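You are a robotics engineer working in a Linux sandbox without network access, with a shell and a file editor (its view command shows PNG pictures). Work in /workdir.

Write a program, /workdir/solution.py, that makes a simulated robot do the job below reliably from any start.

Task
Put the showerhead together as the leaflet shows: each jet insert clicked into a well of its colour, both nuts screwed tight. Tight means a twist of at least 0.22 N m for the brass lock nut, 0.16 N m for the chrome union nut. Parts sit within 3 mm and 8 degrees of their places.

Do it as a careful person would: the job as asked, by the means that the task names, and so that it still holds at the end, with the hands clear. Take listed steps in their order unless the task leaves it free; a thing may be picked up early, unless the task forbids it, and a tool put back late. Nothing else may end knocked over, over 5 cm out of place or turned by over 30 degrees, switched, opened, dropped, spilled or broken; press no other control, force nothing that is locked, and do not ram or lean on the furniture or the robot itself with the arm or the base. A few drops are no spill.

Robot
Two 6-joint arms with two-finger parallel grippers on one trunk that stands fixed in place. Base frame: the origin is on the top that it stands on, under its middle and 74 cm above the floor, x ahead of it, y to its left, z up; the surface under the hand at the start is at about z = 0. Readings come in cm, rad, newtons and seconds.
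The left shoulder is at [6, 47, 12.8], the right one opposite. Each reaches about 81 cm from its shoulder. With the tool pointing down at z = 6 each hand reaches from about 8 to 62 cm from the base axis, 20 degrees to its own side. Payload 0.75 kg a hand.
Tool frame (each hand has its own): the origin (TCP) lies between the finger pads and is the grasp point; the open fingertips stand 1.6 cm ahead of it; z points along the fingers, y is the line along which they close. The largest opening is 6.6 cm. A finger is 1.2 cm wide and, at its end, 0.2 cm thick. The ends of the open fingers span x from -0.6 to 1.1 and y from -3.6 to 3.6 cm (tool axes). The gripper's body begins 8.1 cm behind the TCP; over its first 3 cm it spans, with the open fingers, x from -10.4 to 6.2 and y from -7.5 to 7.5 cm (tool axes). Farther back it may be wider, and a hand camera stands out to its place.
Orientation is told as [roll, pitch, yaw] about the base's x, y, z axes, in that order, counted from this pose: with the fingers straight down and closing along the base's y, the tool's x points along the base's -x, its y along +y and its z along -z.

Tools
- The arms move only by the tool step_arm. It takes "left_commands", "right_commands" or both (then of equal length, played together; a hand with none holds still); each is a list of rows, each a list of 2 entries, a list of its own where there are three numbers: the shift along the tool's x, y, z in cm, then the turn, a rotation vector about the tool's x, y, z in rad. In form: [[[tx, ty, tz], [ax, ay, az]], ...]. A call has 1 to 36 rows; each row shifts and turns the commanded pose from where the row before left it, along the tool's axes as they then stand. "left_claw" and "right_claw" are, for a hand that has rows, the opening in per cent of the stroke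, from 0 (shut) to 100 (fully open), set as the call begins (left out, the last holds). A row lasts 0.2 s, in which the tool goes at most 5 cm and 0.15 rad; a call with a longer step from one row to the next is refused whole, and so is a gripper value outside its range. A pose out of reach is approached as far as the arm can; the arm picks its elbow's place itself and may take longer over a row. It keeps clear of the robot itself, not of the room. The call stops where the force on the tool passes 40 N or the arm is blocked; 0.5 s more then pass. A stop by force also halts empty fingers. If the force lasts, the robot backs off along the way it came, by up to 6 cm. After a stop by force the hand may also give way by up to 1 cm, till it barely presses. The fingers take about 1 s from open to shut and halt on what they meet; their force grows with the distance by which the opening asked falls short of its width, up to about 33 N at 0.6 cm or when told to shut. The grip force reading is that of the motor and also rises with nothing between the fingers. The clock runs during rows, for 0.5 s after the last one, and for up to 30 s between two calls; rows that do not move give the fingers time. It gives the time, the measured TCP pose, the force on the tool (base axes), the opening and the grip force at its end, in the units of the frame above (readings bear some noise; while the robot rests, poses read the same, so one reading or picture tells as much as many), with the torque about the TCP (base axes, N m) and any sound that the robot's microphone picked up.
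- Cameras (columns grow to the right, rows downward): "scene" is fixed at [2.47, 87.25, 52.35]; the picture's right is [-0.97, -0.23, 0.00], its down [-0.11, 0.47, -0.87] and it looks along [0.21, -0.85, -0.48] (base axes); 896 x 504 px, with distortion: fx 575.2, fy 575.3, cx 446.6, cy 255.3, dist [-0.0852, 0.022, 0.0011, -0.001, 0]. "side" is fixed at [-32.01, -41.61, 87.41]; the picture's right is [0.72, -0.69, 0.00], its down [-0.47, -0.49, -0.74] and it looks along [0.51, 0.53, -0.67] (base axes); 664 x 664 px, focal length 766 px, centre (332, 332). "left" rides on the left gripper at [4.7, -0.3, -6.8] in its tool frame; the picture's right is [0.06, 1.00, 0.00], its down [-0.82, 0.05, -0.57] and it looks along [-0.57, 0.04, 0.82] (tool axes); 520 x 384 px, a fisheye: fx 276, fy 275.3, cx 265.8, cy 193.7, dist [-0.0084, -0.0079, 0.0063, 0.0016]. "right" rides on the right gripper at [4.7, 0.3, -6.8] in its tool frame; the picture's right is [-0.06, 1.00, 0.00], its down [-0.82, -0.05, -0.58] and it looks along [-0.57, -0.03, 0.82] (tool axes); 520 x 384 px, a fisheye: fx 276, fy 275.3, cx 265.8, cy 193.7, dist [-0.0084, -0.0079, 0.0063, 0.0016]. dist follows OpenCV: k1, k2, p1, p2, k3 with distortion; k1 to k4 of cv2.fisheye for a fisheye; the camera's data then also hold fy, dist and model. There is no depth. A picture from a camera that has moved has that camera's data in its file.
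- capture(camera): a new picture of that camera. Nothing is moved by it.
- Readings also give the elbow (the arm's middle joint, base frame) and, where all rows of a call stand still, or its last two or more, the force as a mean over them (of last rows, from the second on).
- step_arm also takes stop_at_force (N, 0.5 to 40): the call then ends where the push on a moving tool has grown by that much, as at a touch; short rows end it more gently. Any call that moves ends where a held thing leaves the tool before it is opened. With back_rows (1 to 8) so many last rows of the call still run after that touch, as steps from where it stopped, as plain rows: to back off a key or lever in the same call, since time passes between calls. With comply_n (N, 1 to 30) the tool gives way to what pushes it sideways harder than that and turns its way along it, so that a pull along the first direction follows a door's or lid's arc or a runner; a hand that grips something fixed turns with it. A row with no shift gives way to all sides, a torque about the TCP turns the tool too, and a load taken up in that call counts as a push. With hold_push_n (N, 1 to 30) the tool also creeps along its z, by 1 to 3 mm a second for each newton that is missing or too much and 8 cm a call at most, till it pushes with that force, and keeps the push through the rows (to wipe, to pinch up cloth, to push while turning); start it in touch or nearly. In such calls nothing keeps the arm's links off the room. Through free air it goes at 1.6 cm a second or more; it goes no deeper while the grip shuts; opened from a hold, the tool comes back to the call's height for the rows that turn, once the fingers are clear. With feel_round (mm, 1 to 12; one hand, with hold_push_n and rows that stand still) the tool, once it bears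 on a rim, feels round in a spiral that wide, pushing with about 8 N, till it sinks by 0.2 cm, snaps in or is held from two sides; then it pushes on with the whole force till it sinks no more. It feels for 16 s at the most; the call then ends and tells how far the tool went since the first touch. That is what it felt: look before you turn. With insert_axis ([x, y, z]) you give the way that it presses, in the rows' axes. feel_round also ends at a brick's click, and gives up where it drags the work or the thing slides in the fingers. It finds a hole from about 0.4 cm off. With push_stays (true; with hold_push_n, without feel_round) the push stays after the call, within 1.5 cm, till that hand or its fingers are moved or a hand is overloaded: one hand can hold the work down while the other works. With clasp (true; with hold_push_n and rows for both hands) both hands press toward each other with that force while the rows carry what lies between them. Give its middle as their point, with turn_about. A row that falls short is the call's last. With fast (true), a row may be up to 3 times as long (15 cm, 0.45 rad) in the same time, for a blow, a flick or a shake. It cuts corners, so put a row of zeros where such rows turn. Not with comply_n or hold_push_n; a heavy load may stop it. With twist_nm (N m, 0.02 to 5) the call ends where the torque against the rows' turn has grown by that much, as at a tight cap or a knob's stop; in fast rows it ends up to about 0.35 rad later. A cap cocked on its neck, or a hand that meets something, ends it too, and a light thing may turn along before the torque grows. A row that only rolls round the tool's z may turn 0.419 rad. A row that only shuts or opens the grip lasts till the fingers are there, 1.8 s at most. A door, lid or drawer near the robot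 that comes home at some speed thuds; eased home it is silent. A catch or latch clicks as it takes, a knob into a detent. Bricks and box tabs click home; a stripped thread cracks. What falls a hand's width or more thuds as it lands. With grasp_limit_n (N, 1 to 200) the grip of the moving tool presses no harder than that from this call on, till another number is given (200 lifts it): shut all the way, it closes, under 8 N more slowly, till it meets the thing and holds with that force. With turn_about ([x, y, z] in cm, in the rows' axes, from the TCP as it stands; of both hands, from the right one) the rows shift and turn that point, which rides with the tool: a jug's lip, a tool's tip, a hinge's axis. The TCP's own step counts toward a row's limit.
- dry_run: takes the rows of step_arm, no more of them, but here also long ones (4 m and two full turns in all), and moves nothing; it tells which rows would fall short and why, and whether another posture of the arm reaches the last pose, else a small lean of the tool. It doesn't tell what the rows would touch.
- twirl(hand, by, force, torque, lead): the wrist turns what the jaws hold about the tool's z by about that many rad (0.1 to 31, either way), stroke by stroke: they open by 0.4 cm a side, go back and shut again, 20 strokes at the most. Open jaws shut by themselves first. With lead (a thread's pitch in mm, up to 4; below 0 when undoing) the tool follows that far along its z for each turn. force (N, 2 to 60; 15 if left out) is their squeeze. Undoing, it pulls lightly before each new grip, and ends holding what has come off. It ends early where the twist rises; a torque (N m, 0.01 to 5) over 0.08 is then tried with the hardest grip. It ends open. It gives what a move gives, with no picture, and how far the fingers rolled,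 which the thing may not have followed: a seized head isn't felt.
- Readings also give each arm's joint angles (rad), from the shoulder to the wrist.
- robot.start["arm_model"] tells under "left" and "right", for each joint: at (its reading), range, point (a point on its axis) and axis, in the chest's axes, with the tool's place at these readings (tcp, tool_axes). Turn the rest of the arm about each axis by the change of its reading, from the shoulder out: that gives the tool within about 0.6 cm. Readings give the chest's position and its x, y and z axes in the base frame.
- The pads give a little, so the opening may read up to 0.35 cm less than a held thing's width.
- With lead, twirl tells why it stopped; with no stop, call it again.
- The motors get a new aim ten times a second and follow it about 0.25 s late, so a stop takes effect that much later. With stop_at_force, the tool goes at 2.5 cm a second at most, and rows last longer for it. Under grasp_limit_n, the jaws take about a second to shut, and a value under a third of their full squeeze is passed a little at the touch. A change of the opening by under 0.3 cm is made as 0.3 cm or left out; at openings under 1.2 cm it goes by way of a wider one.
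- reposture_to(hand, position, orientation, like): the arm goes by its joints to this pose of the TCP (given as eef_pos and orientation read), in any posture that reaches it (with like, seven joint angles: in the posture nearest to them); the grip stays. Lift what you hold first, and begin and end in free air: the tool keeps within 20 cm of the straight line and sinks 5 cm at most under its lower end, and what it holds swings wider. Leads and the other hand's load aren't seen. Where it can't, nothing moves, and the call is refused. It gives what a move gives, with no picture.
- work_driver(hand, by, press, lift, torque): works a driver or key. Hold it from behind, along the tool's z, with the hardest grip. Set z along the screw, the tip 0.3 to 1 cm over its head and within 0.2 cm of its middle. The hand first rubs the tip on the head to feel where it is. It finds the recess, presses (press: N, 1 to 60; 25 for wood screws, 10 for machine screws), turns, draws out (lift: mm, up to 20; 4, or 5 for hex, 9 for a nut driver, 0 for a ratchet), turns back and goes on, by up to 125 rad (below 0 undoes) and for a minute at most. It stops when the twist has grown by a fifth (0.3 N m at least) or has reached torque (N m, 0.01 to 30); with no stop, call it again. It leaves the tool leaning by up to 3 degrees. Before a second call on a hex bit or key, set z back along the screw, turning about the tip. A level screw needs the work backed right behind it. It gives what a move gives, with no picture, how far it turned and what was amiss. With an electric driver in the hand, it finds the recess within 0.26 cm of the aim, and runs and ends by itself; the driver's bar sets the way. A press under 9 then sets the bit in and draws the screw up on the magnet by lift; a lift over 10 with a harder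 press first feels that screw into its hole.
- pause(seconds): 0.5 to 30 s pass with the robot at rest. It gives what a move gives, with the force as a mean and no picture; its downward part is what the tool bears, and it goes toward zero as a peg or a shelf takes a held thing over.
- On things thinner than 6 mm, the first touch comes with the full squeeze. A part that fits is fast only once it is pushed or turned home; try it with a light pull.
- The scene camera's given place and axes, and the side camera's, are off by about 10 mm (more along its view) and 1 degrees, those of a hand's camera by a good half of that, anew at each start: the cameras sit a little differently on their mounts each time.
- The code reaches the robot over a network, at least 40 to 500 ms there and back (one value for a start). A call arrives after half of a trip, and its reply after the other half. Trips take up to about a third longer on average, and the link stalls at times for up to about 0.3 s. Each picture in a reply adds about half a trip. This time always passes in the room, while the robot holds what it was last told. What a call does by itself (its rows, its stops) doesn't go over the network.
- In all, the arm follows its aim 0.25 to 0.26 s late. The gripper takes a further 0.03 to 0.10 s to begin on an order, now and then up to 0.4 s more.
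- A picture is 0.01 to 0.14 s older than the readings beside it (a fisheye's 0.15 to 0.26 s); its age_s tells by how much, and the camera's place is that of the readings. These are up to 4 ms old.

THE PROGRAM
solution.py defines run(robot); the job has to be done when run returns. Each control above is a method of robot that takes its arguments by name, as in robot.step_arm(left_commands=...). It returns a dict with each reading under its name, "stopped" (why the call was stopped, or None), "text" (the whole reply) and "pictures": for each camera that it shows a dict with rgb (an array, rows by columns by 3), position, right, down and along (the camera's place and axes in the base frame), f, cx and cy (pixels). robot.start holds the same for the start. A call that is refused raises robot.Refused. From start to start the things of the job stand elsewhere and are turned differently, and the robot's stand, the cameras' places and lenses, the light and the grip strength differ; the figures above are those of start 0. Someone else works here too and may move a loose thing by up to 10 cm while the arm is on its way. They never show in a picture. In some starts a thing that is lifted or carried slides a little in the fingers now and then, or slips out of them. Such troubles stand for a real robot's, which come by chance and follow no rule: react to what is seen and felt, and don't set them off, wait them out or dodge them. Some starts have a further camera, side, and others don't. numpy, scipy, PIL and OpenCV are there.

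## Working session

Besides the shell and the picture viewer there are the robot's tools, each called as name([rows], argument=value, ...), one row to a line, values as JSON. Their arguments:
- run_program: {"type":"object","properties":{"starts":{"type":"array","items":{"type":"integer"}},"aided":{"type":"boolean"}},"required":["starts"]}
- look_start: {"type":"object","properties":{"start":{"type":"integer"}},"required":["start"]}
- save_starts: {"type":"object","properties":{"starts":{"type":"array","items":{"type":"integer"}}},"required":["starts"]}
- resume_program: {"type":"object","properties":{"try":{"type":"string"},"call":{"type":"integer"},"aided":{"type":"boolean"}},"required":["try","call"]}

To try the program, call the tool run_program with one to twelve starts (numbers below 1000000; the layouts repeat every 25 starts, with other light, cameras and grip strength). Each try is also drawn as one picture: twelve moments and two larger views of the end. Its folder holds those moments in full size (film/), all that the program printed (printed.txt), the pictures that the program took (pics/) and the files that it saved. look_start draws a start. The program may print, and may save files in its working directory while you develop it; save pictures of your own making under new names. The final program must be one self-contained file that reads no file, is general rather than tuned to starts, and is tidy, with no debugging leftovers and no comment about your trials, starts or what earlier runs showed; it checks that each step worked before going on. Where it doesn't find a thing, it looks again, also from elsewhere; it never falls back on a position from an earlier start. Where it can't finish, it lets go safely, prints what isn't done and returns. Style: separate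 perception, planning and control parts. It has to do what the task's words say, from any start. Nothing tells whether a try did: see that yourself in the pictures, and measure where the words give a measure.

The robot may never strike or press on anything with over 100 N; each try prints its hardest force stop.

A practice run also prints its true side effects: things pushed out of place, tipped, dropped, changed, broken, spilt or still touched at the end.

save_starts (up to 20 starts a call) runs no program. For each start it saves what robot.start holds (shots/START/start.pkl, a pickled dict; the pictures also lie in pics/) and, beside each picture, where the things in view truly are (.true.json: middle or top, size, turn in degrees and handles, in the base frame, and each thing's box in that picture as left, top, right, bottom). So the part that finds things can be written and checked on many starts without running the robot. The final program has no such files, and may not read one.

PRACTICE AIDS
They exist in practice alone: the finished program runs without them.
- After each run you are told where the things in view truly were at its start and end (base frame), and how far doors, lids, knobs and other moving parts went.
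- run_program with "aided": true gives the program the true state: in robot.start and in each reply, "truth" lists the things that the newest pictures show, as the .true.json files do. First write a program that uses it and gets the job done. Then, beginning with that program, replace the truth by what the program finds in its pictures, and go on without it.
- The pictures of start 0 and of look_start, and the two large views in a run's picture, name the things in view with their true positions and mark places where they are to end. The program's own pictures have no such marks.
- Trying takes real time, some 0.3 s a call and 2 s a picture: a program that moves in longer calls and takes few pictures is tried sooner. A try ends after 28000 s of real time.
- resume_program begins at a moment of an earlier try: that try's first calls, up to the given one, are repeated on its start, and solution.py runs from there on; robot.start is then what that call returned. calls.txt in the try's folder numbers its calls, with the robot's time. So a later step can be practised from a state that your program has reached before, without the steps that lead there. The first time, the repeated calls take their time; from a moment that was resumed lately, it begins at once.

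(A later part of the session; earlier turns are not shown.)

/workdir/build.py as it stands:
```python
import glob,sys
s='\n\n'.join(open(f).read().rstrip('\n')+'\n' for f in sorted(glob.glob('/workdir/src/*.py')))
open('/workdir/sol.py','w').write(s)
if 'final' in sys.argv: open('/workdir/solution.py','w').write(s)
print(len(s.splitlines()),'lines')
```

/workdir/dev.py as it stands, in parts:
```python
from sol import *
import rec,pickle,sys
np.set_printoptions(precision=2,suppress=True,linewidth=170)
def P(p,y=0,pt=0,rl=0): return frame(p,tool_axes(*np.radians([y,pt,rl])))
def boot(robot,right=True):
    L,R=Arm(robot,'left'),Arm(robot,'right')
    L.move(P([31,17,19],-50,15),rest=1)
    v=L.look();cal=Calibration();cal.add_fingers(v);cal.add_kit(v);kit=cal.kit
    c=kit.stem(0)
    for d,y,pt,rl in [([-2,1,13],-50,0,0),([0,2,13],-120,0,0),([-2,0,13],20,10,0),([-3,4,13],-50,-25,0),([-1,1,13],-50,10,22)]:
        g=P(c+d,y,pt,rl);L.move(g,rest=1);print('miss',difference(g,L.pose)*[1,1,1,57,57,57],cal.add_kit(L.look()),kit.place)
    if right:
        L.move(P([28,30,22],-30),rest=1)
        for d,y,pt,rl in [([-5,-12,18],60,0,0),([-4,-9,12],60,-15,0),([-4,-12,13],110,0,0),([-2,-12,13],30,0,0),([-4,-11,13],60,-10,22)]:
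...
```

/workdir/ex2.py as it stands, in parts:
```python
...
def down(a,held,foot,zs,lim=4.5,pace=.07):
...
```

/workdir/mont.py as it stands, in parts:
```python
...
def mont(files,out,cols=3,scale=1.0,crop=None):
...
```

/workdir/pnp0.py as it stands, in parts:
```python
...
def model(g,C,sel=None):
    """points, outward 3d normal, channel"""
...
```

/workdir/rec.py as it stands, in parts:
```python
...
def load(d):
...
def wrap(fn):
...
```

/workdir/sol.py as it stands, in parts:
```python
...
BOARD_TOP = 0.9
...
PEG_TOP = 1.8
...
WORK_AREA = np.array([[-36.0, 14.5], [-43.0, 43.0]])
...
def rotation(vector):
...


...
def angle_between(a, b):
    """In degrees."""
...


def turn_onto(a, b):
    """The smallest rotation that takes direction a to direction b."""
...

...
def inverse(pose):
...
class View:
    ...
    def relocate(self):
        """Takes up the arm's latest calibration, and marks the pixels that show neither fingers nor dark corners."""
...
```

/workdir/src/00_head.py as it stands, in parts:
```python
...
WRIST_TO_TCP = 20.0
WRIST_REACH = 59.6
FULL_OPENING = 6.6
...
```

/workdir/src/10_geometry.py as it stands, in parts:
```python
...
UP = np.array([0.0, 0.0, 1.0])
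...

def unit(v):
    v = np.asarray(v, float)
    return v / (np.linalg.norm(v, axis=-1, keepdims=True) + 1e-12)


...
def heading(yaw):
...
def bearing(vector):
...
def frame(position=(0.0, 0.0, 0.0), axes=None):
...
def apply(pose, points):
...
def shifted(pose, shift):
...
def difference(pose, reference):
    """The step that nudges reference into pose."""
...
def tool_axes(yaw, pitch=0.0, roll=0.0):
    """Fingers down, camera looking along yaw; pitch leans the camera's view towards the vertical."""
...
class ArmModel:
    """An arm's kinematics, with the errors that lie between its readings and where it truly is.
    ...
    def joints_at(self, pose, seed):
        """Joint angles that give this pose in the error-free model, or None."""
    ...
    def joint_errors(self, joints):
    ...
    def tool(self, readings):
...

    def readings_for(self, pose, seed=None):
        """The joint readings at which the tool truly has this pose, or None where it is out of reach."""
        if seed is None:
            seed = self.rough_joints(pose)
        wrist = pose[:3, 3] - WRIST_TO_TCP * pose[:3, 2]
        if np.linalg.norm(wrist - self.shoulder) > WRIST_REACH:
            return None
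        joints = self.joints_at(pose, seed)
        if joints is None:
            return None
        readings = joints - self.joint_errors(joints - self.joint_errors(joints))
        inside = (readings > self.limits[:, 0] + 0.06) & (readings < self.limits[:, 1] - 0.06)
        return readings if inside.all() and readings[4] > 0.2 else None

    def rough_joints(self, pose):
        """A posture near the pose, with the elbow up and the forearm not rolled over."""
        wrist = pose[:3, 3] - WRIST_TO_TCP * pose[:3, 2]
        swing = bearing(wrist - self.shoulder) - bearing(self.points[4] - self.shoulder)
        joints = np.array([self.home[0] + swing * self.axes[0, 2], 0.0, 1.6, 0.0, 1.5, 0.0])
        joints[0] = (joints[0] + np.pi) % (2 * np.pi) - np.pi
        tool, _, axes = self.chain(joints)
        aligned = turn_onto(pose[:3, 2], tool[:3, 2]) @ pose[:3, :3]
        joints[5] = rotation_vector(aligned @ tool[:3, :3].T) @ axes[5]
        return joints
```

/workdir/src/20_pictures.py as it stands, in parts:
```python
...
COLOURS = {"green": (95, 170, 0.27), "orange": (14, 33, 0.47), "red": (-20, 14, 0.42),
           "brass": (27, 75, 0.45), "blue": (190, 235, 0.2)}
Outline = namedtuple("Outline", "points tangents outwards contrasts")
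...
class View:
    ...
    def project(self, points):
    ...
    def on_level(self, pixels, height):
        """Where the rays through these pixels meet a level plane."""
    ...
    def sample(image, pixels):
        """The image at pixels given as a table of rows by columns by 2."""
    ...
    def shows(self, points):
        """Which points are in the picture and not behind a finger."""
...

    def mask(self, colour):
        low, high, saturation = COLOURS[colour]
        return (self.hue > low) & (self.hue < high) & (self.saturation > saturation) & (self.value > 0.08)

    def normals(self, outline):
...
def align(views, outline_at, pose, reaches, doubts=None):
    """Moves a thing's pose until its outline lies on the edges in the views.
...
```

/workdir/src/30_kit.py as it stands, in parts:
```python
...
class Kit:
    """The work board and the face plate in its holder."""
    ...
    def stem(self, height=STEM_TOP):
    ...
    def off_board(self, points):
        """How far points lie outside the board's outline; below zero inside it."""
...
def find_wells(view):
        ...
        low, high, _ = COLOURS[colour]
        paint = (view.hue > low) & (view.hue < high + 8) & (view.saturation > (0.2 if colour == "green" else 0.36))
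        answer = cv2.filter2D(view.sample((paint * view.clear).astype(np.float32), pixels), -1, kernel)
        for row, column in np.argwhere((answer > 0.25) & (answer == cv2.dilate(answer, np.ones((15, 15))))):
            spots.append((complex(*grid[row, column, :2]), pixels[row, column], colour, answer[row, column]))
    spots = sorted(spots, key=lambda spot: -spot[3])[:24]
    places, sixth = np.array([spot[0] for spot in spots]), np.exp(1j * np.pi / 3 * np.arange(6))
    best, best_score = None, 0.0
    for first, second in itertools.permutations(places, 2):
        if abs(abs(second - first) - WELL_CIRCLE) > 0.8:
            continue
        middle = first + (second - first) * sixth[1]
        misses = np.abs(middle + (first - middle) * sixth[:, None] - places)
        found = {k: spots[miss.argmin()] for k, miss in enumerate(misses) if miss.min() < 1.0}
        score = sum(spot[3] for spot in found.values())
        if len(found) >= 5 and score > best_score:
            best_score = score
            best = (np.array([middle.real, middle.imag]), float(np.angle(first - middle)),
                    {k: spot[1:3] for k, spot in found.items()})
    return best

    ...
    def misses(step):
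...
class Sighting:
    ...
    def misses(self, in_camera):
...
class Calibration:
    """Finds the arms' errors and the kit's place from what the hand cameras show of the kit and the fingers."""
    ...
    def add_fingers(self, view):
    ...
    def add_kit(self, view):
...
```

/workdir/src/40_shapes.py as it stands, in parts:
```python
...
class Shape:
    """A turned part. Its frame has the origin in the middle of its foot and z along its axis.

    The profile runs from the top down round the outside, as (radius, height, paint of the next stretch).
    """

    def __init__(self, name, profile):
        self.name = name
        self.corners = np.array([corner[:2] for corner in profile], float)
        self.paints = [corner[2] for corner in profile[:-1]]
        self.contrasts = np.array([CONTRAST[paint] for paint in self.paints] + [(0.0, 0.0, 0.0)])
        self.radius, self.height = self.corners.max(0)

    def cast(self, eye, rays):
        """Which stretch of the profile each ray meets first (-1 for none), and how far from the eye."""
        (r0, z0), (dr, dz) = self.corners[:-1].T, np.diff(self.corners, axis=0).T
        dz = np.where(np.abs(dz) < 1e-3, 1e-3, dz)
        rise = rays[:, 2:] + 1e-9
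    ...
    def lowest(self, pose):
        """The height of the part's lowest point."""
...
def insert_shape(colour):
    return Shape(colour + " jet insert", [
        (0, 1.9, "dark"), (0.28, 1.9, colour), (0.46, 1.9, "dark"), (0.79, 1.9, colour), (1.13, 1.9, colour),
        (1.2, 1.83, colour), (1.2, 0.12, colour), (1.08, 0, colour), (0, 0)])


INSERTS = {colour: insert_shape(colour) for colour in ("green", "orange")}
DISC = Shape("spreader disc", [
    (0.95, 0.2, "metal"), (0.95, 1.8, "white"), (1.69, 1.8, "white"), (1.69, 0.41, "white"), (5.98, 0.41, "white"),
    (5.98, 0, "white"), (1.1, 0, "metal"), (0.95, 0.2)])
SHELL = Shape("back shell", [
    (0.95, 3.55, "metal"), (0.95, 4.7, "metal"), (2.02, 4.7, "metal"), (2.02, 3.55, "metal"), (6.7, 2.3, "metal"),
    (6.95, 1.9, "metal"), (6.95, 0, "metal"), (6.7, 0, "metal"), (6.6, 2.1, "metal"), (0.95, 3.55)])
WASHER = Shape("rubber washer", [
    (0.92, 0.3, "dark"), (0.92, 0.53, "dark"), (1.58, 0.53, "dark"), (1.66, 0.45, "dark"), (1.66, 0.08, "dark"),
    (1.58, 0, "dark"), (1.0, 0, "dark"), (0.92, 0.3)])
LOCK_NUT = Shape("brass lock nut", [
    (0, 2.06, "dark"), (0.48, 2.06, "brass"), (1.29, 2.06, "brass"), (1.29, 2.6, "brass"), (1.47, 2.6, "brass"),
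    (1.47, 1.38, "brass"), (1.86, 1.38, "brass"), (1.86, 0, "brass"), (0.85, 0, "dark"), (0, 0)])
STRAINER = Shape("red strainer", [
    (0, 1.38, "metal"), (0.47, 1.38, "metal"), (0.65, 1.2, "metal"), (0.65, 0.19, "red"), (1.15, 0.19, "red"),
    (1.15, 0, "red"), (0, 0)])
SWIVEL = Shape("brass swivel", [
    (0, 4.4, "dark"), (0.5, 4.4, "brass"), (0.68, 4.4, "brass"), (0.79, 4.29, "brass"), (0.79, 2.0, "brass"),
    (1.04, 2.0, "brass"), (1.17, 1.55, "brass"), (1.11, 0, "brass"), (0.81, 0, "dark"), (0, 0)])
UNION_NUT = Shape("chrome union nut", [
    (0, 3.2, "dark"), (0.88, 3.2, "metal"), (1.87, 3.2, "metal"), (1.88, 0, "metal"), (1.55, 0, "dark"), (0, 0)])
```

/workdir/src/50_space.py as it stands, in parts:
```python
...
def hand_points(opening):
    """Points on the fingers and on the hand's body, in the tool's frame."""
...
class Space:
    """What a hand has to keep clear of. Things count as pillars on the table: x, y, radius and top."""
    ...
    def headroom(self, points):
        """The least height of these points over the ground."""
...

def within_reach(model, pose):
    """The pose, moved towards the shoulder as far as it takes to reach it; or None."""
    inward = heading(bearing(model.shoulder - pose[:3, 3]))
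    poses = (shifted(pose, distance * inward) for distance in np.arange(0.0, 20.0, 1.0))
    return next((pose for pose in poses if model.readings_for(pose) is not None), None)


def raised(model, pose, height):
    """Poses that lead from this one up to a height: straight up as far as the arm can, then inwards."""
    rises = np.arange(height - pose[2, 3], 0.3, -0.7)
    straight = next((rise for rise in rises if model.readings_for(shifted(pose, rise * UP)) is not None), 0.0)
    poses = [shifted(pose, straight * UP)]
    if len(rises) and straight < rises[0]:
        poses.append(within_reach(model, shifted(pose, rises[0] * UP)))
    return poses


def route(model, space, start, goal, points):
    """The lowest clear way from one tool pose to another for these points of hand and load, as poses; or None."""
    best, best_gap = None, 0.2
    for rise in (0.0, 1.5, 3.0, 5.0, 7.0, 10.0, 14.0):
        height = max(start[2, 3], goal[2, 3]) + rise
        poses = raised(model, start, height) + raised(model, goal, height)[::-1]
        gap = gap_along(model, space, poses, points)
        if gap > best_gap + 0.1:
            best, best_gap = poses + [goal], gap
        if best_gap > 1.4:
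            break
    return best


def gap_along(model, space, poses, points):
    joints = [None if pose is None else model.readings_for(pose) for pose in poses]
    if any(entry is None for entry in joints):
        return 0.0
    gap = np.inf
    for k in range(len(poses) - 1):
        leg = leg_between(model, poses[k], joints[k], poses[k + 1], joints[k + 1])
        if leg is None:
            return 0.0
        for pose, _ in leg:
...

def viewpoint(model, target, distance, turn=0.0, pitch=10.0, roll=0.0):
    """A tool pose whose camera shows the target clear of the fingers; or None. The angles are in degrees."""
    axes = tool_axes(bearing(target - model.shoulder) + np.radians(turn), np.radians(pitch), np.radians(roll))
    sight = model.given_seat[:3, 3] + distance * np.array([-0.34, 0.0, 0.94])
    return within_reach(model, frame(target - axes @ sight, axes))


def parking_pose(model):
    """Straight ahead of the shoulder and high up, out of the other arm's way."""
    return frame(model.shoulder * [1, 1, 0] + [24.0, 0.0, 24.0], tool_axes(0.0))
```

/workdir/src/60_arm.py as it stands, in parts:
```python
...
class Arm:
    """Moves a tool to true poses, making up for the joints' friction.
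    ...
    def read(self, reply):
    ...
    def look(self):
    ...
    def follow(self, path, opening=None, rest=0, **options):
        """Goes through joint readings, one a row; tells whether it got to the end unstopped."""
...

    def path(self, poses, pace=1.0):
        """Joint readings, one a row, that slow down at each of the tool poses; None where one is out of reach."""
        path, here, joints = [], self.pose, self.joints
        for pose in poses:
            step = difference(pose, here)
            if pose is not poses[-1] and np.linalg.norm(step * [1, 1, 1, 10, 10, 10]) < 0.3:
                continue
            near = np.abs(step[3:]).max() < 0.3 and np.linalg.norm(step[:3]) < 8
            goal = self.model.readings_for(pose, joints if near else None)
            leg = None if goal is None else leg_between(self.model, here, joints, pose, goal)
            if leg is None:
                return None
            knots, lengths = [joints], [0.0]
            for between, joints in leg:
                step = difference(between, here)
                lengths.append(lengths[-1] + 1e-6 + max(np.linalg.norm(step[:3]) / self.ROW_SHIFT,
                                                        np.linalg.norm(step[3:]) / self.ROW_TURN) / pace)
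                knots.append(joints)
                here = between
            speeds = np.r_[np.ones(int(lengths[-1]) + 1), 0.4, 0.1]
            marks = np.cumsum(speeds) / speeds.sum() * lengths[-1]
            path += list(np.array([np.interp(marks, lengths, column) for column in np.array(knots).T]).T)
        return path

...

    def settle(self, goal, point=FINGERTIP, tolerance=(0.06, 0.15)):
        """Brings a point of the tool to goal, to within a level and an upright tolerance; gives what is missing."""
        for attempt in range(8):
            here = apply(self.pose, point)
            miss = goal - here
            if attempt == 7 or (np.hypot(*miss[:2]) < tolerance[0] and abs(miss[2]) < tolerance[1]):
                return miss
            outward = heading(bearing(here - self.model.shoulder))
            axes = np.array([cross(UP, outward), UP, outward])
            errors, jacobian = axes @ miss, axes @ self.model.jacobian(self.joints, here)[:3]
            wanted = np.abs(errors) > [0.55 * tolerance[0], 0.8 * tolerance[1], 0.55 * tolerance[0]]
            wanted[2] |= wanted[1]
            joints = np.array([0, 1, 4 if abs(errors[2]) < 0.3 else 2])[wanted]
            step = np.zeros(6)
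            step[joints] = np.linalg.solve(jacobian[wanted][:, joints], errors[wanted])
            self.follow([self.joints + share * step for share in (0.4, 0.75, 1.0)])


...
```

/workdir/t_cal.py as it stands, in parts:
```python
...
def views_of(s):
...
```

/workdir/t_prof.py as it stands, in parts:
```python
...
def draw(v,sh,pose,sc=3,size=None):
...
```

```bash
cd /workdir
python3 - <<'EOF'
p='/workdir/src/50_space.py';s=open(p).read()
a=s.index('def within_reach');b=s.index('def viewpoint')
s=s[:a]+'''def within_reach(model, pose):
    """Joint readings for the pose, moved towards the shoulder as far as it takes to reach it; or None."""
    inward = heading(bearing(model.shoulder - pose[:3, 3]))
    return first(model.readings_for(shifted(pose, distance * inward)) for distance in range(25))


def raised(model, joints, height):
    """Joint readings that lead from these up to a height: straight up as far as the arm can, then inwards."""
    pose = model.tool(joints)
    rises = np.arange(height - pose[2, 3], 0.3, -0.7)
    ladder = [joints, first(model.readings_for(shifted(pose, rise * UP), joints) for rise in rises)]
    if len(rises) and model.readings_for(shifted(pose, rises[0] * UP), joints) is None:
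        ladder.append(within_reach(model, shifted(pose, rises[0] * UP)))
    return [rung for rung in ladder if rung is not None]


def sweep(model, start, goal):
    """Joint readings after start up to goal, along a way that swings round the shoulder and turns as the joints would."""
    a, b = (model.tool(joints)[:3, 3] - model.shoulder for joints in (start, goal))
    count = int(max(np.linalg.norm(b - a) / 2.0, np.abs(goal - start).max() / 0.15)) + 1
    way = []
    for share in np.arange(1, count) / count:
        joints = start + share * (goal - start)
        radius = (1 - share) * np.hypot(*a[:2]) + share * np.hypot(*b[:2])
        direction = heading((1 - share) * bearing(a) + share * bearing(b))
        position = model.shoulder + radius * direction + UP * (a[2] + share * (b[2] - a[2]))
        way.append(first([model.readings_for(frame(position, model.tool(joints)[:3, :3]), joints), joints]))
    return way + [goal]


def route(model, space, start, goal, points):
    """The lowest clear way between two postures for these points of hand and load, as joint readings; or None."""
    best, best_gap = None, 0.1
    level = max(model.tool(start)[2, 3], model.tool(goal)[2, 3])
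    for rise in (0.0, 1.5, 3.0, 5.0, 7.0, 10.0, 14.0):
        out, back = raised(model, start, level + rise), raised(model, goal, level + rise)[::-1]
        across = out[min(1, len(out) - 1):] + back[:max(1, len(back) - 1)]
        gap = np.inf
        for leg in zip(across, across[1:]):
            for joints in sweep(model, *leg):
                placed = apply(model.tool(joints), points)
                gap = min(gap, space.gap(placed), space.headroom(placed))
        if gap > best_gap + 0.1:
            best, best_gap = out[1:] + back, gap
        if best_gap > 1.4:
            break
    return best


'''+s[b:]
s=s.replace('''    """A tool pose whose camera shows''','''    """Joint readings at which the camera shows''')
s=s.replace('''def parking_pose(model):''','''def parking_place(model):''').replace('''    return frame(model.shoulder * [1, 1, 0] + [24.0, 0.0, 24.0], tool_axes(0.0))''','''    return within_reach(model, frame(model.shoulder * [1, 1, 0] + [24.0, 0.0, 21.0], tool_axes(0.0)))''')
open(p,'w').write(s)
p='/workdir/src/10_geometry.py';s=open(p).read()
s=s.replace('''def unit(v):''','''def first(choices):
    """The first of the choices that is not None."""
    return next((choice for choice in choices if choice is not None), None)


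def unit(v):''')
open(p,'w').write(s)
p='/workdir/src/30_kit.py';s=open(p).read()
s=s.replace('for first, second in itertools','for one, other in itertools').replace('abs(second - first)','abs(other - one)').replace('first + (second - first)','one + (other - one)').replace('(first - middle)','(one - middle)')
open(p,'w').write(s)
p='/workdir/src/60_arm.py';s=open(p).read()
a=s.index('    def path(self');b=s.index('    def settle(self')
s=s[:a]+'''    def path(self, postures, pace):
        """Joint readings, one a row, that sweep through the postures and slow down at each."""
        path, joints = [], self.joints
        for posture in postures:
            if posture is not postures[-1] and np.abs(posture - joints).max() < 0.01:
                continue
            knots, joints = np.array([joints] + sweep(self.model, joints, posture)), posture
            poses = [self.model.tool(knot) for knot in knots]
            steps = np.array([difference(*pair) for pair in zip(poses[1:], poses)])
            rows = np.maximum(np.linalg.norm(steps[:, :3], axis=1) / self.ROW_SHIFT,
                              np.linalg.norm(steps[:, 3:], axis=1) / self.ROW_TURN) / pace
            lengths = np.r_[0.0, np.cumsum(rows + 1e-6)]
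            speeds = np.r_[np.ones(int(lengths[-1]) + 1), 0.4, 0.1]
            marks = np.cumsum(speeds) / speeds.sum() * lengths[-1]
            path += list(np.array([np.interp(marks, lengths, column) for column in knots.T]).T)
        return path

    def travel(self, postures, pace=1.0, **options):
        return self.follow(self.path(postures, pace), **options)

    def move(self, pose, pace=1.0, **options):
        """Goes straight to a tool pose nearby; tells whether it got there unstopped."""
        posture = self.model.readings_for(pose, self.joints, slack=True)
        return posture is not None and self.travel([posture], pace, **options)

'''+s[b:]
open(p,'w').write(s)
p='/workdir/src/10_geometry.py';s=open(p).read()
a=s.index('    def readings_for');b=s.index('    def rough_joints')
s=s[:a]+'''    def readings_for(self, pose, seed=None, slack=False):
        """The joint readings at which the tool truly has this pose, or None where it is out of reach.

        Plans keep a margin to the arm's limits, which is left as slack for corrections.
        """
        wrist = pose[:3, 3] - WRIST_TO_TCP * pose[:3, 2]
        if np.linalg.norm(wrist - self.shoulder) > WRIST_REACH - (0.0 if slack else 0.6):
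            return None
        joints = self.joints_at(pose, self.rough_joints(pose) if seed is None else seed)
        if joints is None:
            return None
        readings = joints - self.joint_errors(joints - self.joint_errors(joints))
        margin = min(np.abs(self.limits).max(), (readings - self.limits[:, 0]).min(), (self.limits[:, 1] - readings).min(),
                     readings[4] - 0.12)
        return readings if margin > (0.04 if slack else 0.12) else None

'''.replace("np.abs(self.limits).max(), ","")+s[b:]
open(p,'w').write(s)
p='/workdir/src/00_head.py';s=open(p).read()
s=s.replace('WRIST_REACH = 59.6','WRIST_REACH = 60.0')
open(p,'w').write(s)
EOF
python3 build.py; cat > solution.py <<'EOF'
import sys; sys.path.insert(0,'/workdir')
from dev import *
CAL=[(25,0,15,0),(19,-70,0,0),(19,70,10,0),(19,0,-25,0),(19,0,10,22)]
CALR=[(25,0,15,0),(19,-45,0,0),(19,45,0,0),(19,0,-25,0),(19,0,0,22)]
def main(robot):
    L,R=Arm(robot,'left'),Arm(robot,'right');cal=Calibration()
    def go(a,g):
        sp=Space(cal.kit,[],[L.model.shoulder,R.model.shoulder]);r=route(a.model,sp,a.joints,g,hand_points(6.6))
        ok=a.travel(r,rest=1);g=a.model.tool(g);print(a.side,g[:3,3],len(r),ok,difference(g,a.pose)[:3],a.reply['time_s'])
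    go(R,parking_place(R.model))
    c=np.array([32,10,2.])
    for a,views,spots in ((L,CAL,[(-20,14),(-8,18),(6,26),(-4,38),(-14,34),(-22,24)]),(R,CALR,[(-20,-8),(-6,-14),(6,-22),(-8,-29),(-20,-22)])):
        for k,w in enumerate(views):
            go(a,viewpoint(a.model,c,*w));v=a.look()
            if k==0: print('fingers',cal.add_fingers(v))
            print('kit',cal.add_kit(v),cal.kit.place);c=cal.kit.stem(2)
        for x,y in spots:
            go(a,viewpoint(a.model,apply(cal.kit.pose,(x,y,1)),26));a.look()
        go(a,parking_place(a.model))
    print(np.sqrt((cal.misses.reshape(-1,6)**2).mean(1)))
run=rec.wrap(main)
EOF
cat > t_route.py <<'EOF'
from dev import *
import time
kit=Kit([34.2,10,0,0],['green','orange']*3)
CAL=[(25,0,15,0),(19,-70,0,0),(19,70,10,0),(19,0,-25,0),(19,0,10,22)]
CALR=[(25,0,15,0),(19,-45,0,0),(19,45,0,0),(19,0,-25,0),(19,0,0,22)]
rng=np.random.default_rng(0)
for s in range(25):
    st=pickle.load(open(f'shots/{s}/start.pkl','rb'));t=time.time();o=''
    for h,views,spots in (('left',CAL,[(-20,14),(-8,18),(6,26),(-4,38),(-14,34),(-22,24)]),('right',CALR,[(-20,-8),(-6,-14),(6,-22),(-8,-29),(-20,-22)])):
        m=ArmModel(st,h);m.errors=rng.normal(size=15);q=np.array(st[h+'_joint angles'])[m.used];sp=Space(kit,[],[np.array([6,47,13]),np.array([6,-47,13])])
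        for g in [parking_place(m)]+[viewpoint(m,kit.stem(2),*w) for w in views]+[viewpoint(m,apply(kit.pose,(x,y,1)),26) for x,y in spots]+[parking_place(m)]:
            r=route(m,sp,q,g,hand_points(6.6)) if g is not None else None;o+='N' if g is None else '-' if r is None else str(len(r));q=g if r else q
        o+=' '
    print(s,o,round(time.time()-t,1),end=' | ' if s%3<2 else '\n')
EOF
python3 t_route.py
```

```text
1010 lines
0 2321222111112 223122311112  0.4 | 1 2321222111112 223122311112  0.5 | 2 2321222111112 223122311112  0.5
3 2321222111112 223122311112  0.5 | 4 2321222111112 223122311112  0.5 | 5 2321222111112 223122311112  0.4
6 2321222111112 223122311112  0.4 | 7 2321222111112 233122311112  0.5 | 8 2221222111112 123122311112  0.5
9 2321222111112 223122311112  0.5 | 10 2321222111112 223122311112  0.5 | 11 2321222111112 223122311112  0.5
12 2321222111112 223122311112  0.5 | 13 2321222111112 223122311112  0.5 | 14 2221222111112 233122311112  0.5
15 2321222111112 123122311112  0.5 | 16 2321222111112 123122311112  0.5 | 17 2221222111112 223122311112  0.5
18 2221222111112 223122311112  0.5 | 19 2321222111112 223122311112  0.5 | 20 2321222111112 223122311112  0.4
21 2321222111112 223122311112  0.5 | 22 2321222111112 223122311112  0.5 | 23 2221222111112 223122311112  0.5
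24 2221222111112 133122311112  0.5 | 
```

```bash
cd /workdir && cat > t_data.py <<'EOF'
from dev import *
from t_cal import views_of
import os
def dataset(s):
    f=f'/tmp/ds_{s}.pkl'
    if os.path.exists(f): return pickle.load(open(f,'rb'))
    cal=Calibration();out=[];n={};T={}
    for tag,v,t in views_of(s):
        out.append(v)
        for e in t or []: T[(e['name'],round(e['centre'][0]),round(e['centre'][1]))]=e
        if tag not in('','cal'): continue
        n[v.model]=n.get(v.model,0)+1
        if n[v.model]==1: cal.add_fingers(v)
        if n[v.model]<=(5 if s.startswith('015') else 6): cal.add_kit(v)
    for v in out: v.relocate()
    d=(cal.kit,out,list(T.values()));pickle.dump(d,open(f,'wb'));return d
SETS=['015_start%d'%s for s in(26,28,37,46,29,43,47)]
if __name__=='__main__':
    from mont import mont
    ims=[]
    for s,ks in (('015_start26',(7,9)),('015_start37',(8,20)),('015_start46',(10,18)),('015_start47',(8,)),('015_start43',(7,10))):
        kit,V,T=dataset(s);print(s,kit.place,len(V))
        ims+=[V[k].rgb[...,::-1].astype(np.uint8) for k in ks]
    mont(ims,'v/a.png',3,.9)
EOF
python3 t_data.py
```

```text
015_start26 [34.15 10.1   0.05  0.  ] 21
015_start37 [34.39 10.27 -0.01  0.01] 21
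015_start46 [34.   10.    0.06  6.29] 21
015_start47 [34.46  9.96 -0.05  6.27] 16
015_start43 [34.21 10.47 -0.01  0.  ] 14
```

View /workdir/v/a.png

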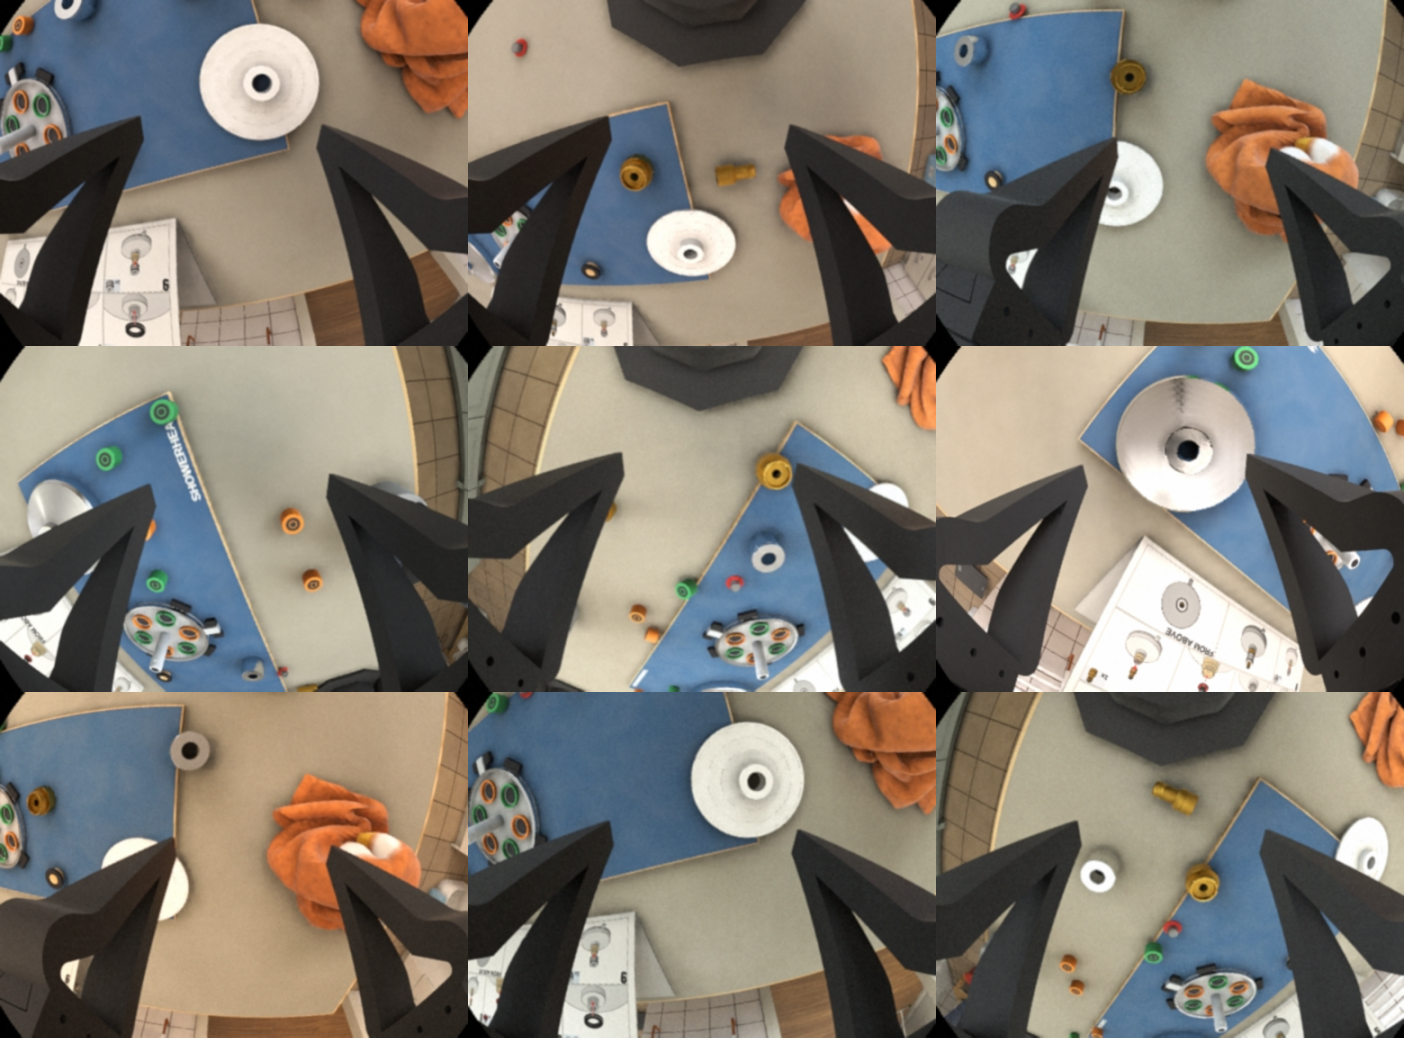

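```bash
cd /workdir && python3 - <<'EOF'
p='/workdir/src/40_shapes.py';s=open(p).read()
s=s.replace('''    The profile runs from the top down round the outside, as (radius, height, paint of the next stretch).
    """

    def __init__(self, name, profile):
        self.name = name
''','''    The profile runs from the top down round the outside, as (radius, height, paint of the next stretch).
    The tilts, in degrees, are those at which the part may come to rest: standing, leaning, lying or upside down.
    """

    def __init__(self, name, colour, tilts, profile):
        self.name, self.colour, self.tilts = name, colour, tilts
''')
s=s.replace('self.paints = [corner[2] for corner in profile[:-1]]','self.paints = np.array([corner[2] for corner in profile[:-1]] + [""])')
s=s.replace('for paint in self.paints] + [','for paint in self.paints[:-1]] + [')
s=s.replace('Shape(colour + " jet insert", [','Shape(colour + " jet insert", colour, (0, 30, 90, 180), [')
s=s.replace('Shape("spreader disc", [','Shape("spreader disc", "white", (0, 7), [')
s=s.replace('Shape("back shell", [','Shape("back shell", "metal", (0, 5), [')
s=s.replace('Shape("rubber washer", [','Shape("rubber washer", "dark", (0, 15), [')
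s=s.replace('Shape("brass lock nut", [','Shape("brass lock nut", "brass", (0, 20, 105, 180), [')
s=s.replace('Shape("red strainer", [','Shape("red strainer", "red", (0, 35, 115), [')
s=s.replace('Shape("brass swivel", [','Shape("brass swivel", "brass", (0, 20, 98), [')
s=s.replace('Shape("chrome union nut", [','Shape("chrome union nut", "metal", (0, 20, 90, 180), [')
open(p,'w').write(s)
EOF
cat > src/45_parts.py <<'EOF'
# =============================================================================
# Perception: finding the loose parts
# =============================================================================

Part = namedtuple("Part", "shape pose score distance")


def tilt_of(pose):
    return angle_between(pose[:3, 2], UP)


def likeness(view, shape, pose):
    """How well the picture's colours agree with the part at this pose, from 0 to 1."""
    middle = shape.middle(pose)
    span = np.linspace(-1, 1, 30) * (np.hypot(shape.radius, shape.height / 2) + 0.3)
    across = turn_onto(UP, middle - view.eye)[:, :2]
    points = middle + np.stack(np.meshgrid(span, span), -1) @ across.T
    local = inverse(pose)
    eye = apply(local, view.eye)
    paints = shape.paints[shape.cast(eye, unit(apply(local, points) - eye).reshape(-1, 3))[0]].reshape(30, 30)
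    seen = view.shows(points) & (cv2.dilate((paints != "").astype(np.uint8), np.ones((5, 5))) > 0)
    pixels = view.project(points)
    value = view.sample(view.value, pixels)
    body, dark, rest = seen & (paints == shape.colour), seen & (paints == "dark"), seen & (paints != "dark")
    if body.sum() < 10 or rest.sum() < 10:
        return 0.0
    darkness = np.median(value[dark]) / np.median(value[rest]) if dark.sum() > 5 else 0.0
    if shape.colour in COLOURS:
        painted = seen & (view.sample(view.mask(shape.colour, 0.8).astype(np.float32), pixels) > 0.5) & ~dark
        agreement = (painted & body).sum() / (painted | body).sum()
        return float(np.clip(agreement / 0.8, 0, 1) * np.clip(3.0 - 2.5 * darkness, 0, 1))
    vivid = np.mean((view.sample(view.saturation, pixels) > 0.55)[body] & (value[body] > 0.25))
    return float(np.clip(2.2 - 2.5 * darkness, 0, 1) * np.clip(1.5 - 2 * vivid, 0, 1))


def slide(view, shape, pose, span):
    """Slides the part's outline over the picture, level and by up to span; gives the best edge match and its pose."""
    outline = shape.outline(view, pose)
    if len(outline.points) < 12:
        return 0.0, pose
    outline = Outline(*(column[::len(column) // 120 + 1] for column in outline))
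    pixels, normals = view.normals(outline)
    middle = shape.middle(pose)
    steps = np.linspace(-span, span, 15)
    shifts = np.stack(np.meshgrid(steps, steps, [0.0]), -1).reshape(-1, 3)
    moved = pixels + (view.project(middle + shifts) - view.project(middle))[:, None]
    width = max(1.0, 0.6 * (steps[1] - steps[0]) * view.focal[0] / np.linalg.norm(middle - view.eye))
    fall = view.sample(view.rgb, moved - width * normals) - view.sample(view.rgb, moved + width * normals)
    strength = np.where(outline.contrasts.any(1), np.einsum("snc,nc->sn", fall, outline.contrasts),
                        0.35 * np.sqrt(np.einsum("snc,snc->sn", fall, fall)))
    scores = np.tanh(strength / 12).mean(1)
    return scores.max(), shifted(pose, shifts[scores.argmax()])


def fit_resting(view, shape, pose, level, reaches=(5, 3, 3, 2)):
    """Fits a part that rests on a level; one that stands or lies flat keeps to that."""
    tilt = min(shape.tilts, key=lambda tilt: abs(tilt - tilt_of(pose)))
    leans = 0 < tilt < 60

    def doubts(pose):
        keeps = pose[:2, 2] / 0.01 if tilt in (0, 180) else [np.radians(tilt_of(pose) - tilt) / (0.3 if leans else 0.04)]
        return np.r_[(shape.lowest(pose) - level) / 0.15, keeps]

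    fit = align([view], shape.outline, pose, reaches, doubts)
    score = fit.share * likeness(view, shape, fit.pose) * min(1.0, fit.matched / 30) * (0.93 if leans else 1.0)
    return Part(shape, fit.pose, score, float(np.linalg.norm(shape.middle(fit.pose) - view.eye)))


def resting_poses(view, shape, pixel, level, tilt):
    """Poses at which a part with this tilt would show at the pixel."""
    count = 1 if tilt % 180 == 0 else 6 if tilt < 60 else 12
    for yaw in np.arange(count) * 2 * np.pi / count:
        pose = frame(axes=rotation(UP * yaw) @ rotation([0.0, np.radians(tilt), 0.0]))
        middle = shape.middle(pose)
        yield shifted(pose, view.on_level(pixel, level + middle[2] - shape.lowest(pose)) - middle)


def identify(view, shapes, pixel, levels):
    """The part that best explains what the picture shows at a pixel; or None."""
    fits = []
    for standing in (True, False):
        for shape in shapes:
            span = 0.7 if shape.colour in COLOURS else 0.9 + 0.25 * shape.radius
            guesses = [(*slide(view, shape, pose, span), level)
                       for tilt in (shape.tilts[:1] if standing else shape.tilts[1:])
                       for level in levels(shape, tilt) for pose in resting_poses(view, shape, pixel, level, tilt)]
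            guesses.sort(key=lambda guess: -guess[0])
            fits += [fit_resting(view, shape, pose, level) for match, pose, level in guesses[:4] if match > 0.3]
        if any(fit.score > 0.85 for fit in fits):
            break
    return max(fits, key=lambda fit: fit.score, default=None)


class Chart:
    """What a view shows of the work area, seen from straight above."""

    PITCH = 0.25

    def __init__(self, view, kit):
        local = np.stack(np.meshgrid(*(np.arange(*span, self.PITCH) for span in WORK_AREA), [BOARD_TOP]), -1)[:, :, 0]
        self.view, self.points = view, apply(kit.pose, local)
        self.pixels = view.project(self.points)
        sights = self.points - view.eye
        self.seen = view.shows(self.points) & (np.linalg.norm(sights, axis=-1) < 40) & (unit(sights)[..., 2] < -0.55)
        self.off_board = kit.off_board(self.points)

    def painted(self, colour):
        return self.seen & (self.view.sample(self.view.mask(colour).astype(np.float32), self.pixels) > 0.5)

    def strange(self):
        """Where the picture looks unlike the board or the table that would be there, shadows apart."""
        shades = np.log(self.view.sample(self.view.rgb, self.pixels) + 12)
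        strange = np.zeros(self.seen.shape, bool)
        for ground, usual in ((self.off_board < -0.6, self.painted("blue")), (self.off_board > 0.8, self.seen)):
            usual = ground & usual
            change = shades - (np.median(shades[usual], axis=0) if usual.sum() > 100 else 0.0)
            light = change.mean(-1)
            strange |= ground & ((np.ptp(change, axis=-1) > 0.3) | (light < -0.6) | (light > 0.3))
        return strange & self.seen

    def blobs(self, mask, radius, least):
        """Pixels at the middles of patches of about this radius that stand alone, the clearest first."""
        reach = int((1.3 * radius + 2.0) / self.PITCH)
        distance = self.PITCH * np.hypot(*np.meshgrid(*[np.arange(-reach, reach + 1)] * 2))
        inside = np.clip(1.3 - distance / radius, 0, 1)
        around = np.abs(distance - (reach - 1.5) * self.PITCH) < 0.4
        answer = cv2.filter2D(mask.astype(np.float32), -1, (inside / inside.sum() - around / around.sum()).astype(np.float32))
        peaks = (answer > least) & (answer == cv2.dilate(answer, np.ones((9, 9))))
        return self.pixels[peaks][np.argsort(-answer[peaks])][:8]
EOF
python3 - <<'EOF'
p='/workdir/src/20_pictures.py';s=open(p).read()
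s=s.replace('''    def mask(self, colour):
        low, high, saturation = COLOURS[colour]
        return (self.hue > low) & (self.hue < high) & (self.saturation > saturation) & (self.value > 0.08)
''','''    def mask(self, colour, strictness=1.0):
        low, high, saturation = COLOURS[colour]
        return (self.hue > low) & (self.hue < high) & (self.saturation > strictness * saturation) & (self.value > 0.08)
''')
open(p,'w').write(s)
EOF
python3 build.py; cat > t_det.py <<'EOF'
from t_data import *
from t_prof import draw
from mont import mont
import time
ALL=[*INSERTS.values(),DISC,SHELL,WASHER,LOCK_NUT,STRAINER,SWIVEL,UNION_NUT]
rows=[];ims=[]
for s in SETS[:int(sys.argv[1])]:
    kit,V,T=dataset(s);t0=time.time();n=0
    for vi,v in enumerate(V):
        ch=Chart(v,kit);off=np.hypot(*(ch.points-kit.stem())[...,:2].transpose(2,0,1))>9.5
        st=ch.strange()&off;col={c:ch.painted(c)&off for c in('green','orange','red','brass')}
        plain=st&~(cv2.dilate(np.any(list(col.values()),0).astype(np.uint8),np.ones((7,7)))>0)
        props=[([DISC,SHELL],p) for p in ch.blobs(plain,6,.3)]
        props+=[([INSERTS['green']],p) for p in ch.blobs(col['green'],1.3,.3)]
        props+=[([INSERTS['orange'],LOCK_NUT,SWIVEL],p) for p in ch.blobs(col['orange']|col['brass'],1.5,.3)]
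        props+=[([STRAINER],p) for p in ch.blobs(col['red'],1.2,.15)]
        props+=[([WASHER,UNION_NUT],p) for p in ch.blobs(plain,1.6,.2)]
        for shs,p in props:
            def levels(sh,tilt):
                pt=v.on_level(p,1.5);L={float(kit.ground(pt,m)) for m in(-1.2,1.2)}
                if sh is WASHER: L.add(PEG_TOP)
                return L
            f=identify(v,shs,p,levels);n+=1
            if f is None: continue
            c=f.shape.middle(f.pose);t=min([t for t in T if 'size' in t],key=lambda t:np.linalg.norm(c-t['centre']));d=np.linalg.norm(c-t['centre'])
            good=t['name']==f.shape.name and d<1.2
            rows.append((s,vi,f,good,d,tilt_of(f.pose)-t['tilt'],t,likeness(v,f.shape,f.pose)))
    print(s,len(V),n,round(time.time()-t0,1))
pickle.dump([(s,vi,f.shape.name,f.pose,f.score,f.distance,*r) for s,vi,f,*r in rows],open('/tmp/rows.pkl','wb'))
for sh in ALL:
    R=[r for r in rows if r[2].shape is sh];g=np.array([r[2].score for r in R if r[3] and abs(r[5])<15]);w=sorted([round(float(r[2].score),2) for r in R if r[3] and abs(r[5])>=15])[::-1];b=sorted([round(float(r[2].score),2) for r in R if not r[3]])[::-1]
    print(sh.name,len(g),np.percentile(g,[0,10,25,50,90]) if len(g) else '','wrong tilt',len(w),w[:5],'false',len(b),b[:6])
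for s in SETS[:int(sys.argv[1])]:
    o=[]
    for t in dataset(s)[2]:
        if t['name'] in [a.name for a in ALL]:
            R=[r for r in rows if r[0]==s and r[6]['centre']==t['centre'] and r[3]];b=max(R,key=lambda r:r[2].score,default=None)
            o.append(t['name'].split()[-1][:4]+(f":{len(R)},{b[2].score:.2f},{b[4]:.1f},{b[5]:.0f}" if b else ':NONE'))
    print(s[4:],' '.join(o))
EOF
python3 t_det.py 7
```

```text
1142 lines
015_start26 21 215 41.9
015_start28 21 193 35.1
015_start37 21 190 33.0
015_start46 21 190 36.3
015_start29 14 120 22.5
015_start43 14 124 21.9
015_start47 16 131 24.1
green jet insert 44 [0.63 0.86 0.89 0.93 0.99] wrong tilt 47 [1.0, 1.0, 1.0, 1.0, 1.0] false 0 []
orange jet insert 45 [0.5  0.74 0.86 0.9  1.  ] wrong tilt 63 [1.0, 1.0, 1.0, 1.0, 1.0] false 75 [0.58, 0.57, 0.53, 0.51, 0.5, 0.49]
spreader disc 34 [0.34 0.74 0.81 0.87 0.94] wrong tilt 0 [] false 15 [0.46, 0.45, 0.38, 0.34, 0.33, 0.32]
back shell 42 [0.56 0.64 0.67 0.72 0.85] wrong tilt 0 [] false 30 [0.41, 0.37, 0.34, 0.31, 0.3, 0.27]
rubber washer 26 [0.61 0.68 0.71 0.75 0.83] wrong tilt 1 [0.84] false 18 [0.76, 0.69, 0.64, 0.64, 0.64, 0.54]
brass lock nut 39 [0.67 0.69 0.72 0.77 0.8 ] wrong tilt 1 [0.57] false 4 [0.46, 0.37, 0.25, 0.2]
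red strainer 47 [0.63 0.75 0.82 0.87 0.93] wrong tilt 1 [0.34] false 0 []
brass swivel 25 [0.61 0.7  0.77 0.85 0.94] wrong tilt 0 [] false 7 [0.69, 0.44, 0.41, 0.33, 0.3, 0.21]
chrome union nut 31 [0.44 0.63 0.75 0.8  0.91] wrong tilt 2 [0.76, 0.67] false 544 [0.79, 0.76, 0.74, 0.72, 0.72, 0.7]
start26 disc:5,0.95,0.2,0 shel:7,0.70,0.2,0 wash:3,0.84,0.2,0 stra:5,0.90,0.2,0 swiv:4,0.91,0.2,0 inse:10,1.00,0.2,180 inse:11,1.00,0.1,180 inse:9,1.00,0.2,60 inse:2,0.99,0.1,0 inse:8,1.00,0.1,180 inse:12,1.00,1.0,90 nut:4,0.80,0.2,0 nut:8,0.91,0.1,0
start28 disc:5,0.89,0.2,0 shel:8,0.86,0.2,0 wash:3,0.79,0.2,0 stra:5,0.92,0.1,0 swiv:5,0.89,0.1,0 inse:7,0.99,0.4,90 inse:8,1.00,0.2,180 inse:9,1.00,0.1,-0 inse:2,1.00,0.2,3 inse:3,0.94,0.2,60 inse:3,0.98,0.2,0 nut:8,0.79,0.1,0 nut:3,0.88,0.2,0
start37 disc:3,0.88,0.5,-1 shel:8,0.84,0.4,0 wash:6,0.84,0.7,16 stra:8,0.93,0.8,-8 swiv:3,0.93,0.3,-1 inse:7,1.00,0.2,180 inse:11,1.00,0.5,180 inse:7,1.00,0.2,180 inse:5,0.96,0.6,0 inse:7,1.00,0.3,180 inse:2,1.00,1.0,0 nut:5,0.74,0.3,3 nut:11,0.99,0.1,0
start46 disc:5,0.98,0.4,0 shel:7,0.91,0.2,0 wash:5,0.83,0.2,0 stra:11,0.90,0.3,0 swiv:4,0.88,0.2,0 inse:6,1.00,0.3,180 inse:6,0.98,0.1,180 inse:10,1.00,0.2,-0 inse:7,0.95,0.4,57 inse:2,0.65,0.1,180 inse:3,0.98,0.1,180 nut:5,0.78,0.5,5 nut:4,0.90,0.4,0
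start29 disc:5,0.94,0.6,0 shel:4,0.78,0.4,0 wash:5,0.86,0.5,0 stra:6,1.00,0.5,0 swiv:2,0.96,0.5,0 inse:3,1.00,0.7,180 inse:NONE inse:1,0.72,0.5,-2 inse:4,0.97,0.4,0 inse:4,1.00,0.3,90 inse:1,0.63,0.4,0 nut:4,0.84,0.6,0 nut:3,0.84,0.4,0
start43 disc:6,0.88,0.6,-0 shel:4,0.94,0.5,0 wash:4,0.83,0.5,0 stra:8,0.92,0.5,0 swiv:3,0.96,0.4,0 inse:4,1.00,0.4,180 inse:NONE inse:4,1.00,0.3,180 inse:6,1.00,0.3,180 inse:NONE inse:NONE nut:5,0.87,0.4,0 nut:3,0.80,0.4,0
start47 disc:5,0.92,0.6,0 shel:4,0.79,0.1,0 wash:1,0.61,0.5,0 stra:5,1.00,0.6,0 swiv:4,0.85,0.7,0 inse:3,1.00,0.1,180 inse:NONE inse:2,0.90,0.2,180 inse:8,1.00,0.4,61 inse:2,0.95,0.1,180 inse:NONE nut:9,0.82,0.4,0 nut:1,0.75,0.7,-1
```

```bash
cd /workdir && cat > t_det2.py <<'EOF'
from t_data import *
from t_prof import draw
from mont import mont
ALL={a.name:a for a in [*INSERTS.values(),DISC,SHELL,WASHER,LOCK_NUT,STRAINER,SWIVEL,UNION_NUT]}
rows=pickle.load(open('/tmp/rows.pkl','rb'));D={s:dataset(s) for s in SETS};ims=[]
def add(r):
    im=draw(D[r[0]][1][r[1]],ALL[r[2]],r[3]);im=cv2.resize(im,(170,170),interpolation=cv2.INTER_AREA);cv2.putText(im,f"{r[2].split()[-1]} {r[4]:.2f} {r[3][0,3]:.0f},{r[3][1,3]:.0f}",(2,12),0,.42,(0,255,255));ims.append(im)
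def free(r): return not('disc' in r[9]['name'] or 'shell' in r[9]['name']) or r[7]>7.5
for name,n in(('chrome union nut',16),('rubber washer',4),('orange jet insert',2),('brass swivel',2)):
    for r in sorted([r for r in rows if r[2]==name and not r[6] and free(r)],key=lambda r:-r[4])[:n]: add(r)
for r in [r for r in rows if 'insert' in r[2] and r[6] and r[9]['tilt']==90][:16]: add(r)
mont(ims,'v/a.png',8)
EOF
python3 t_det2.py
```

```text
(no output)
```

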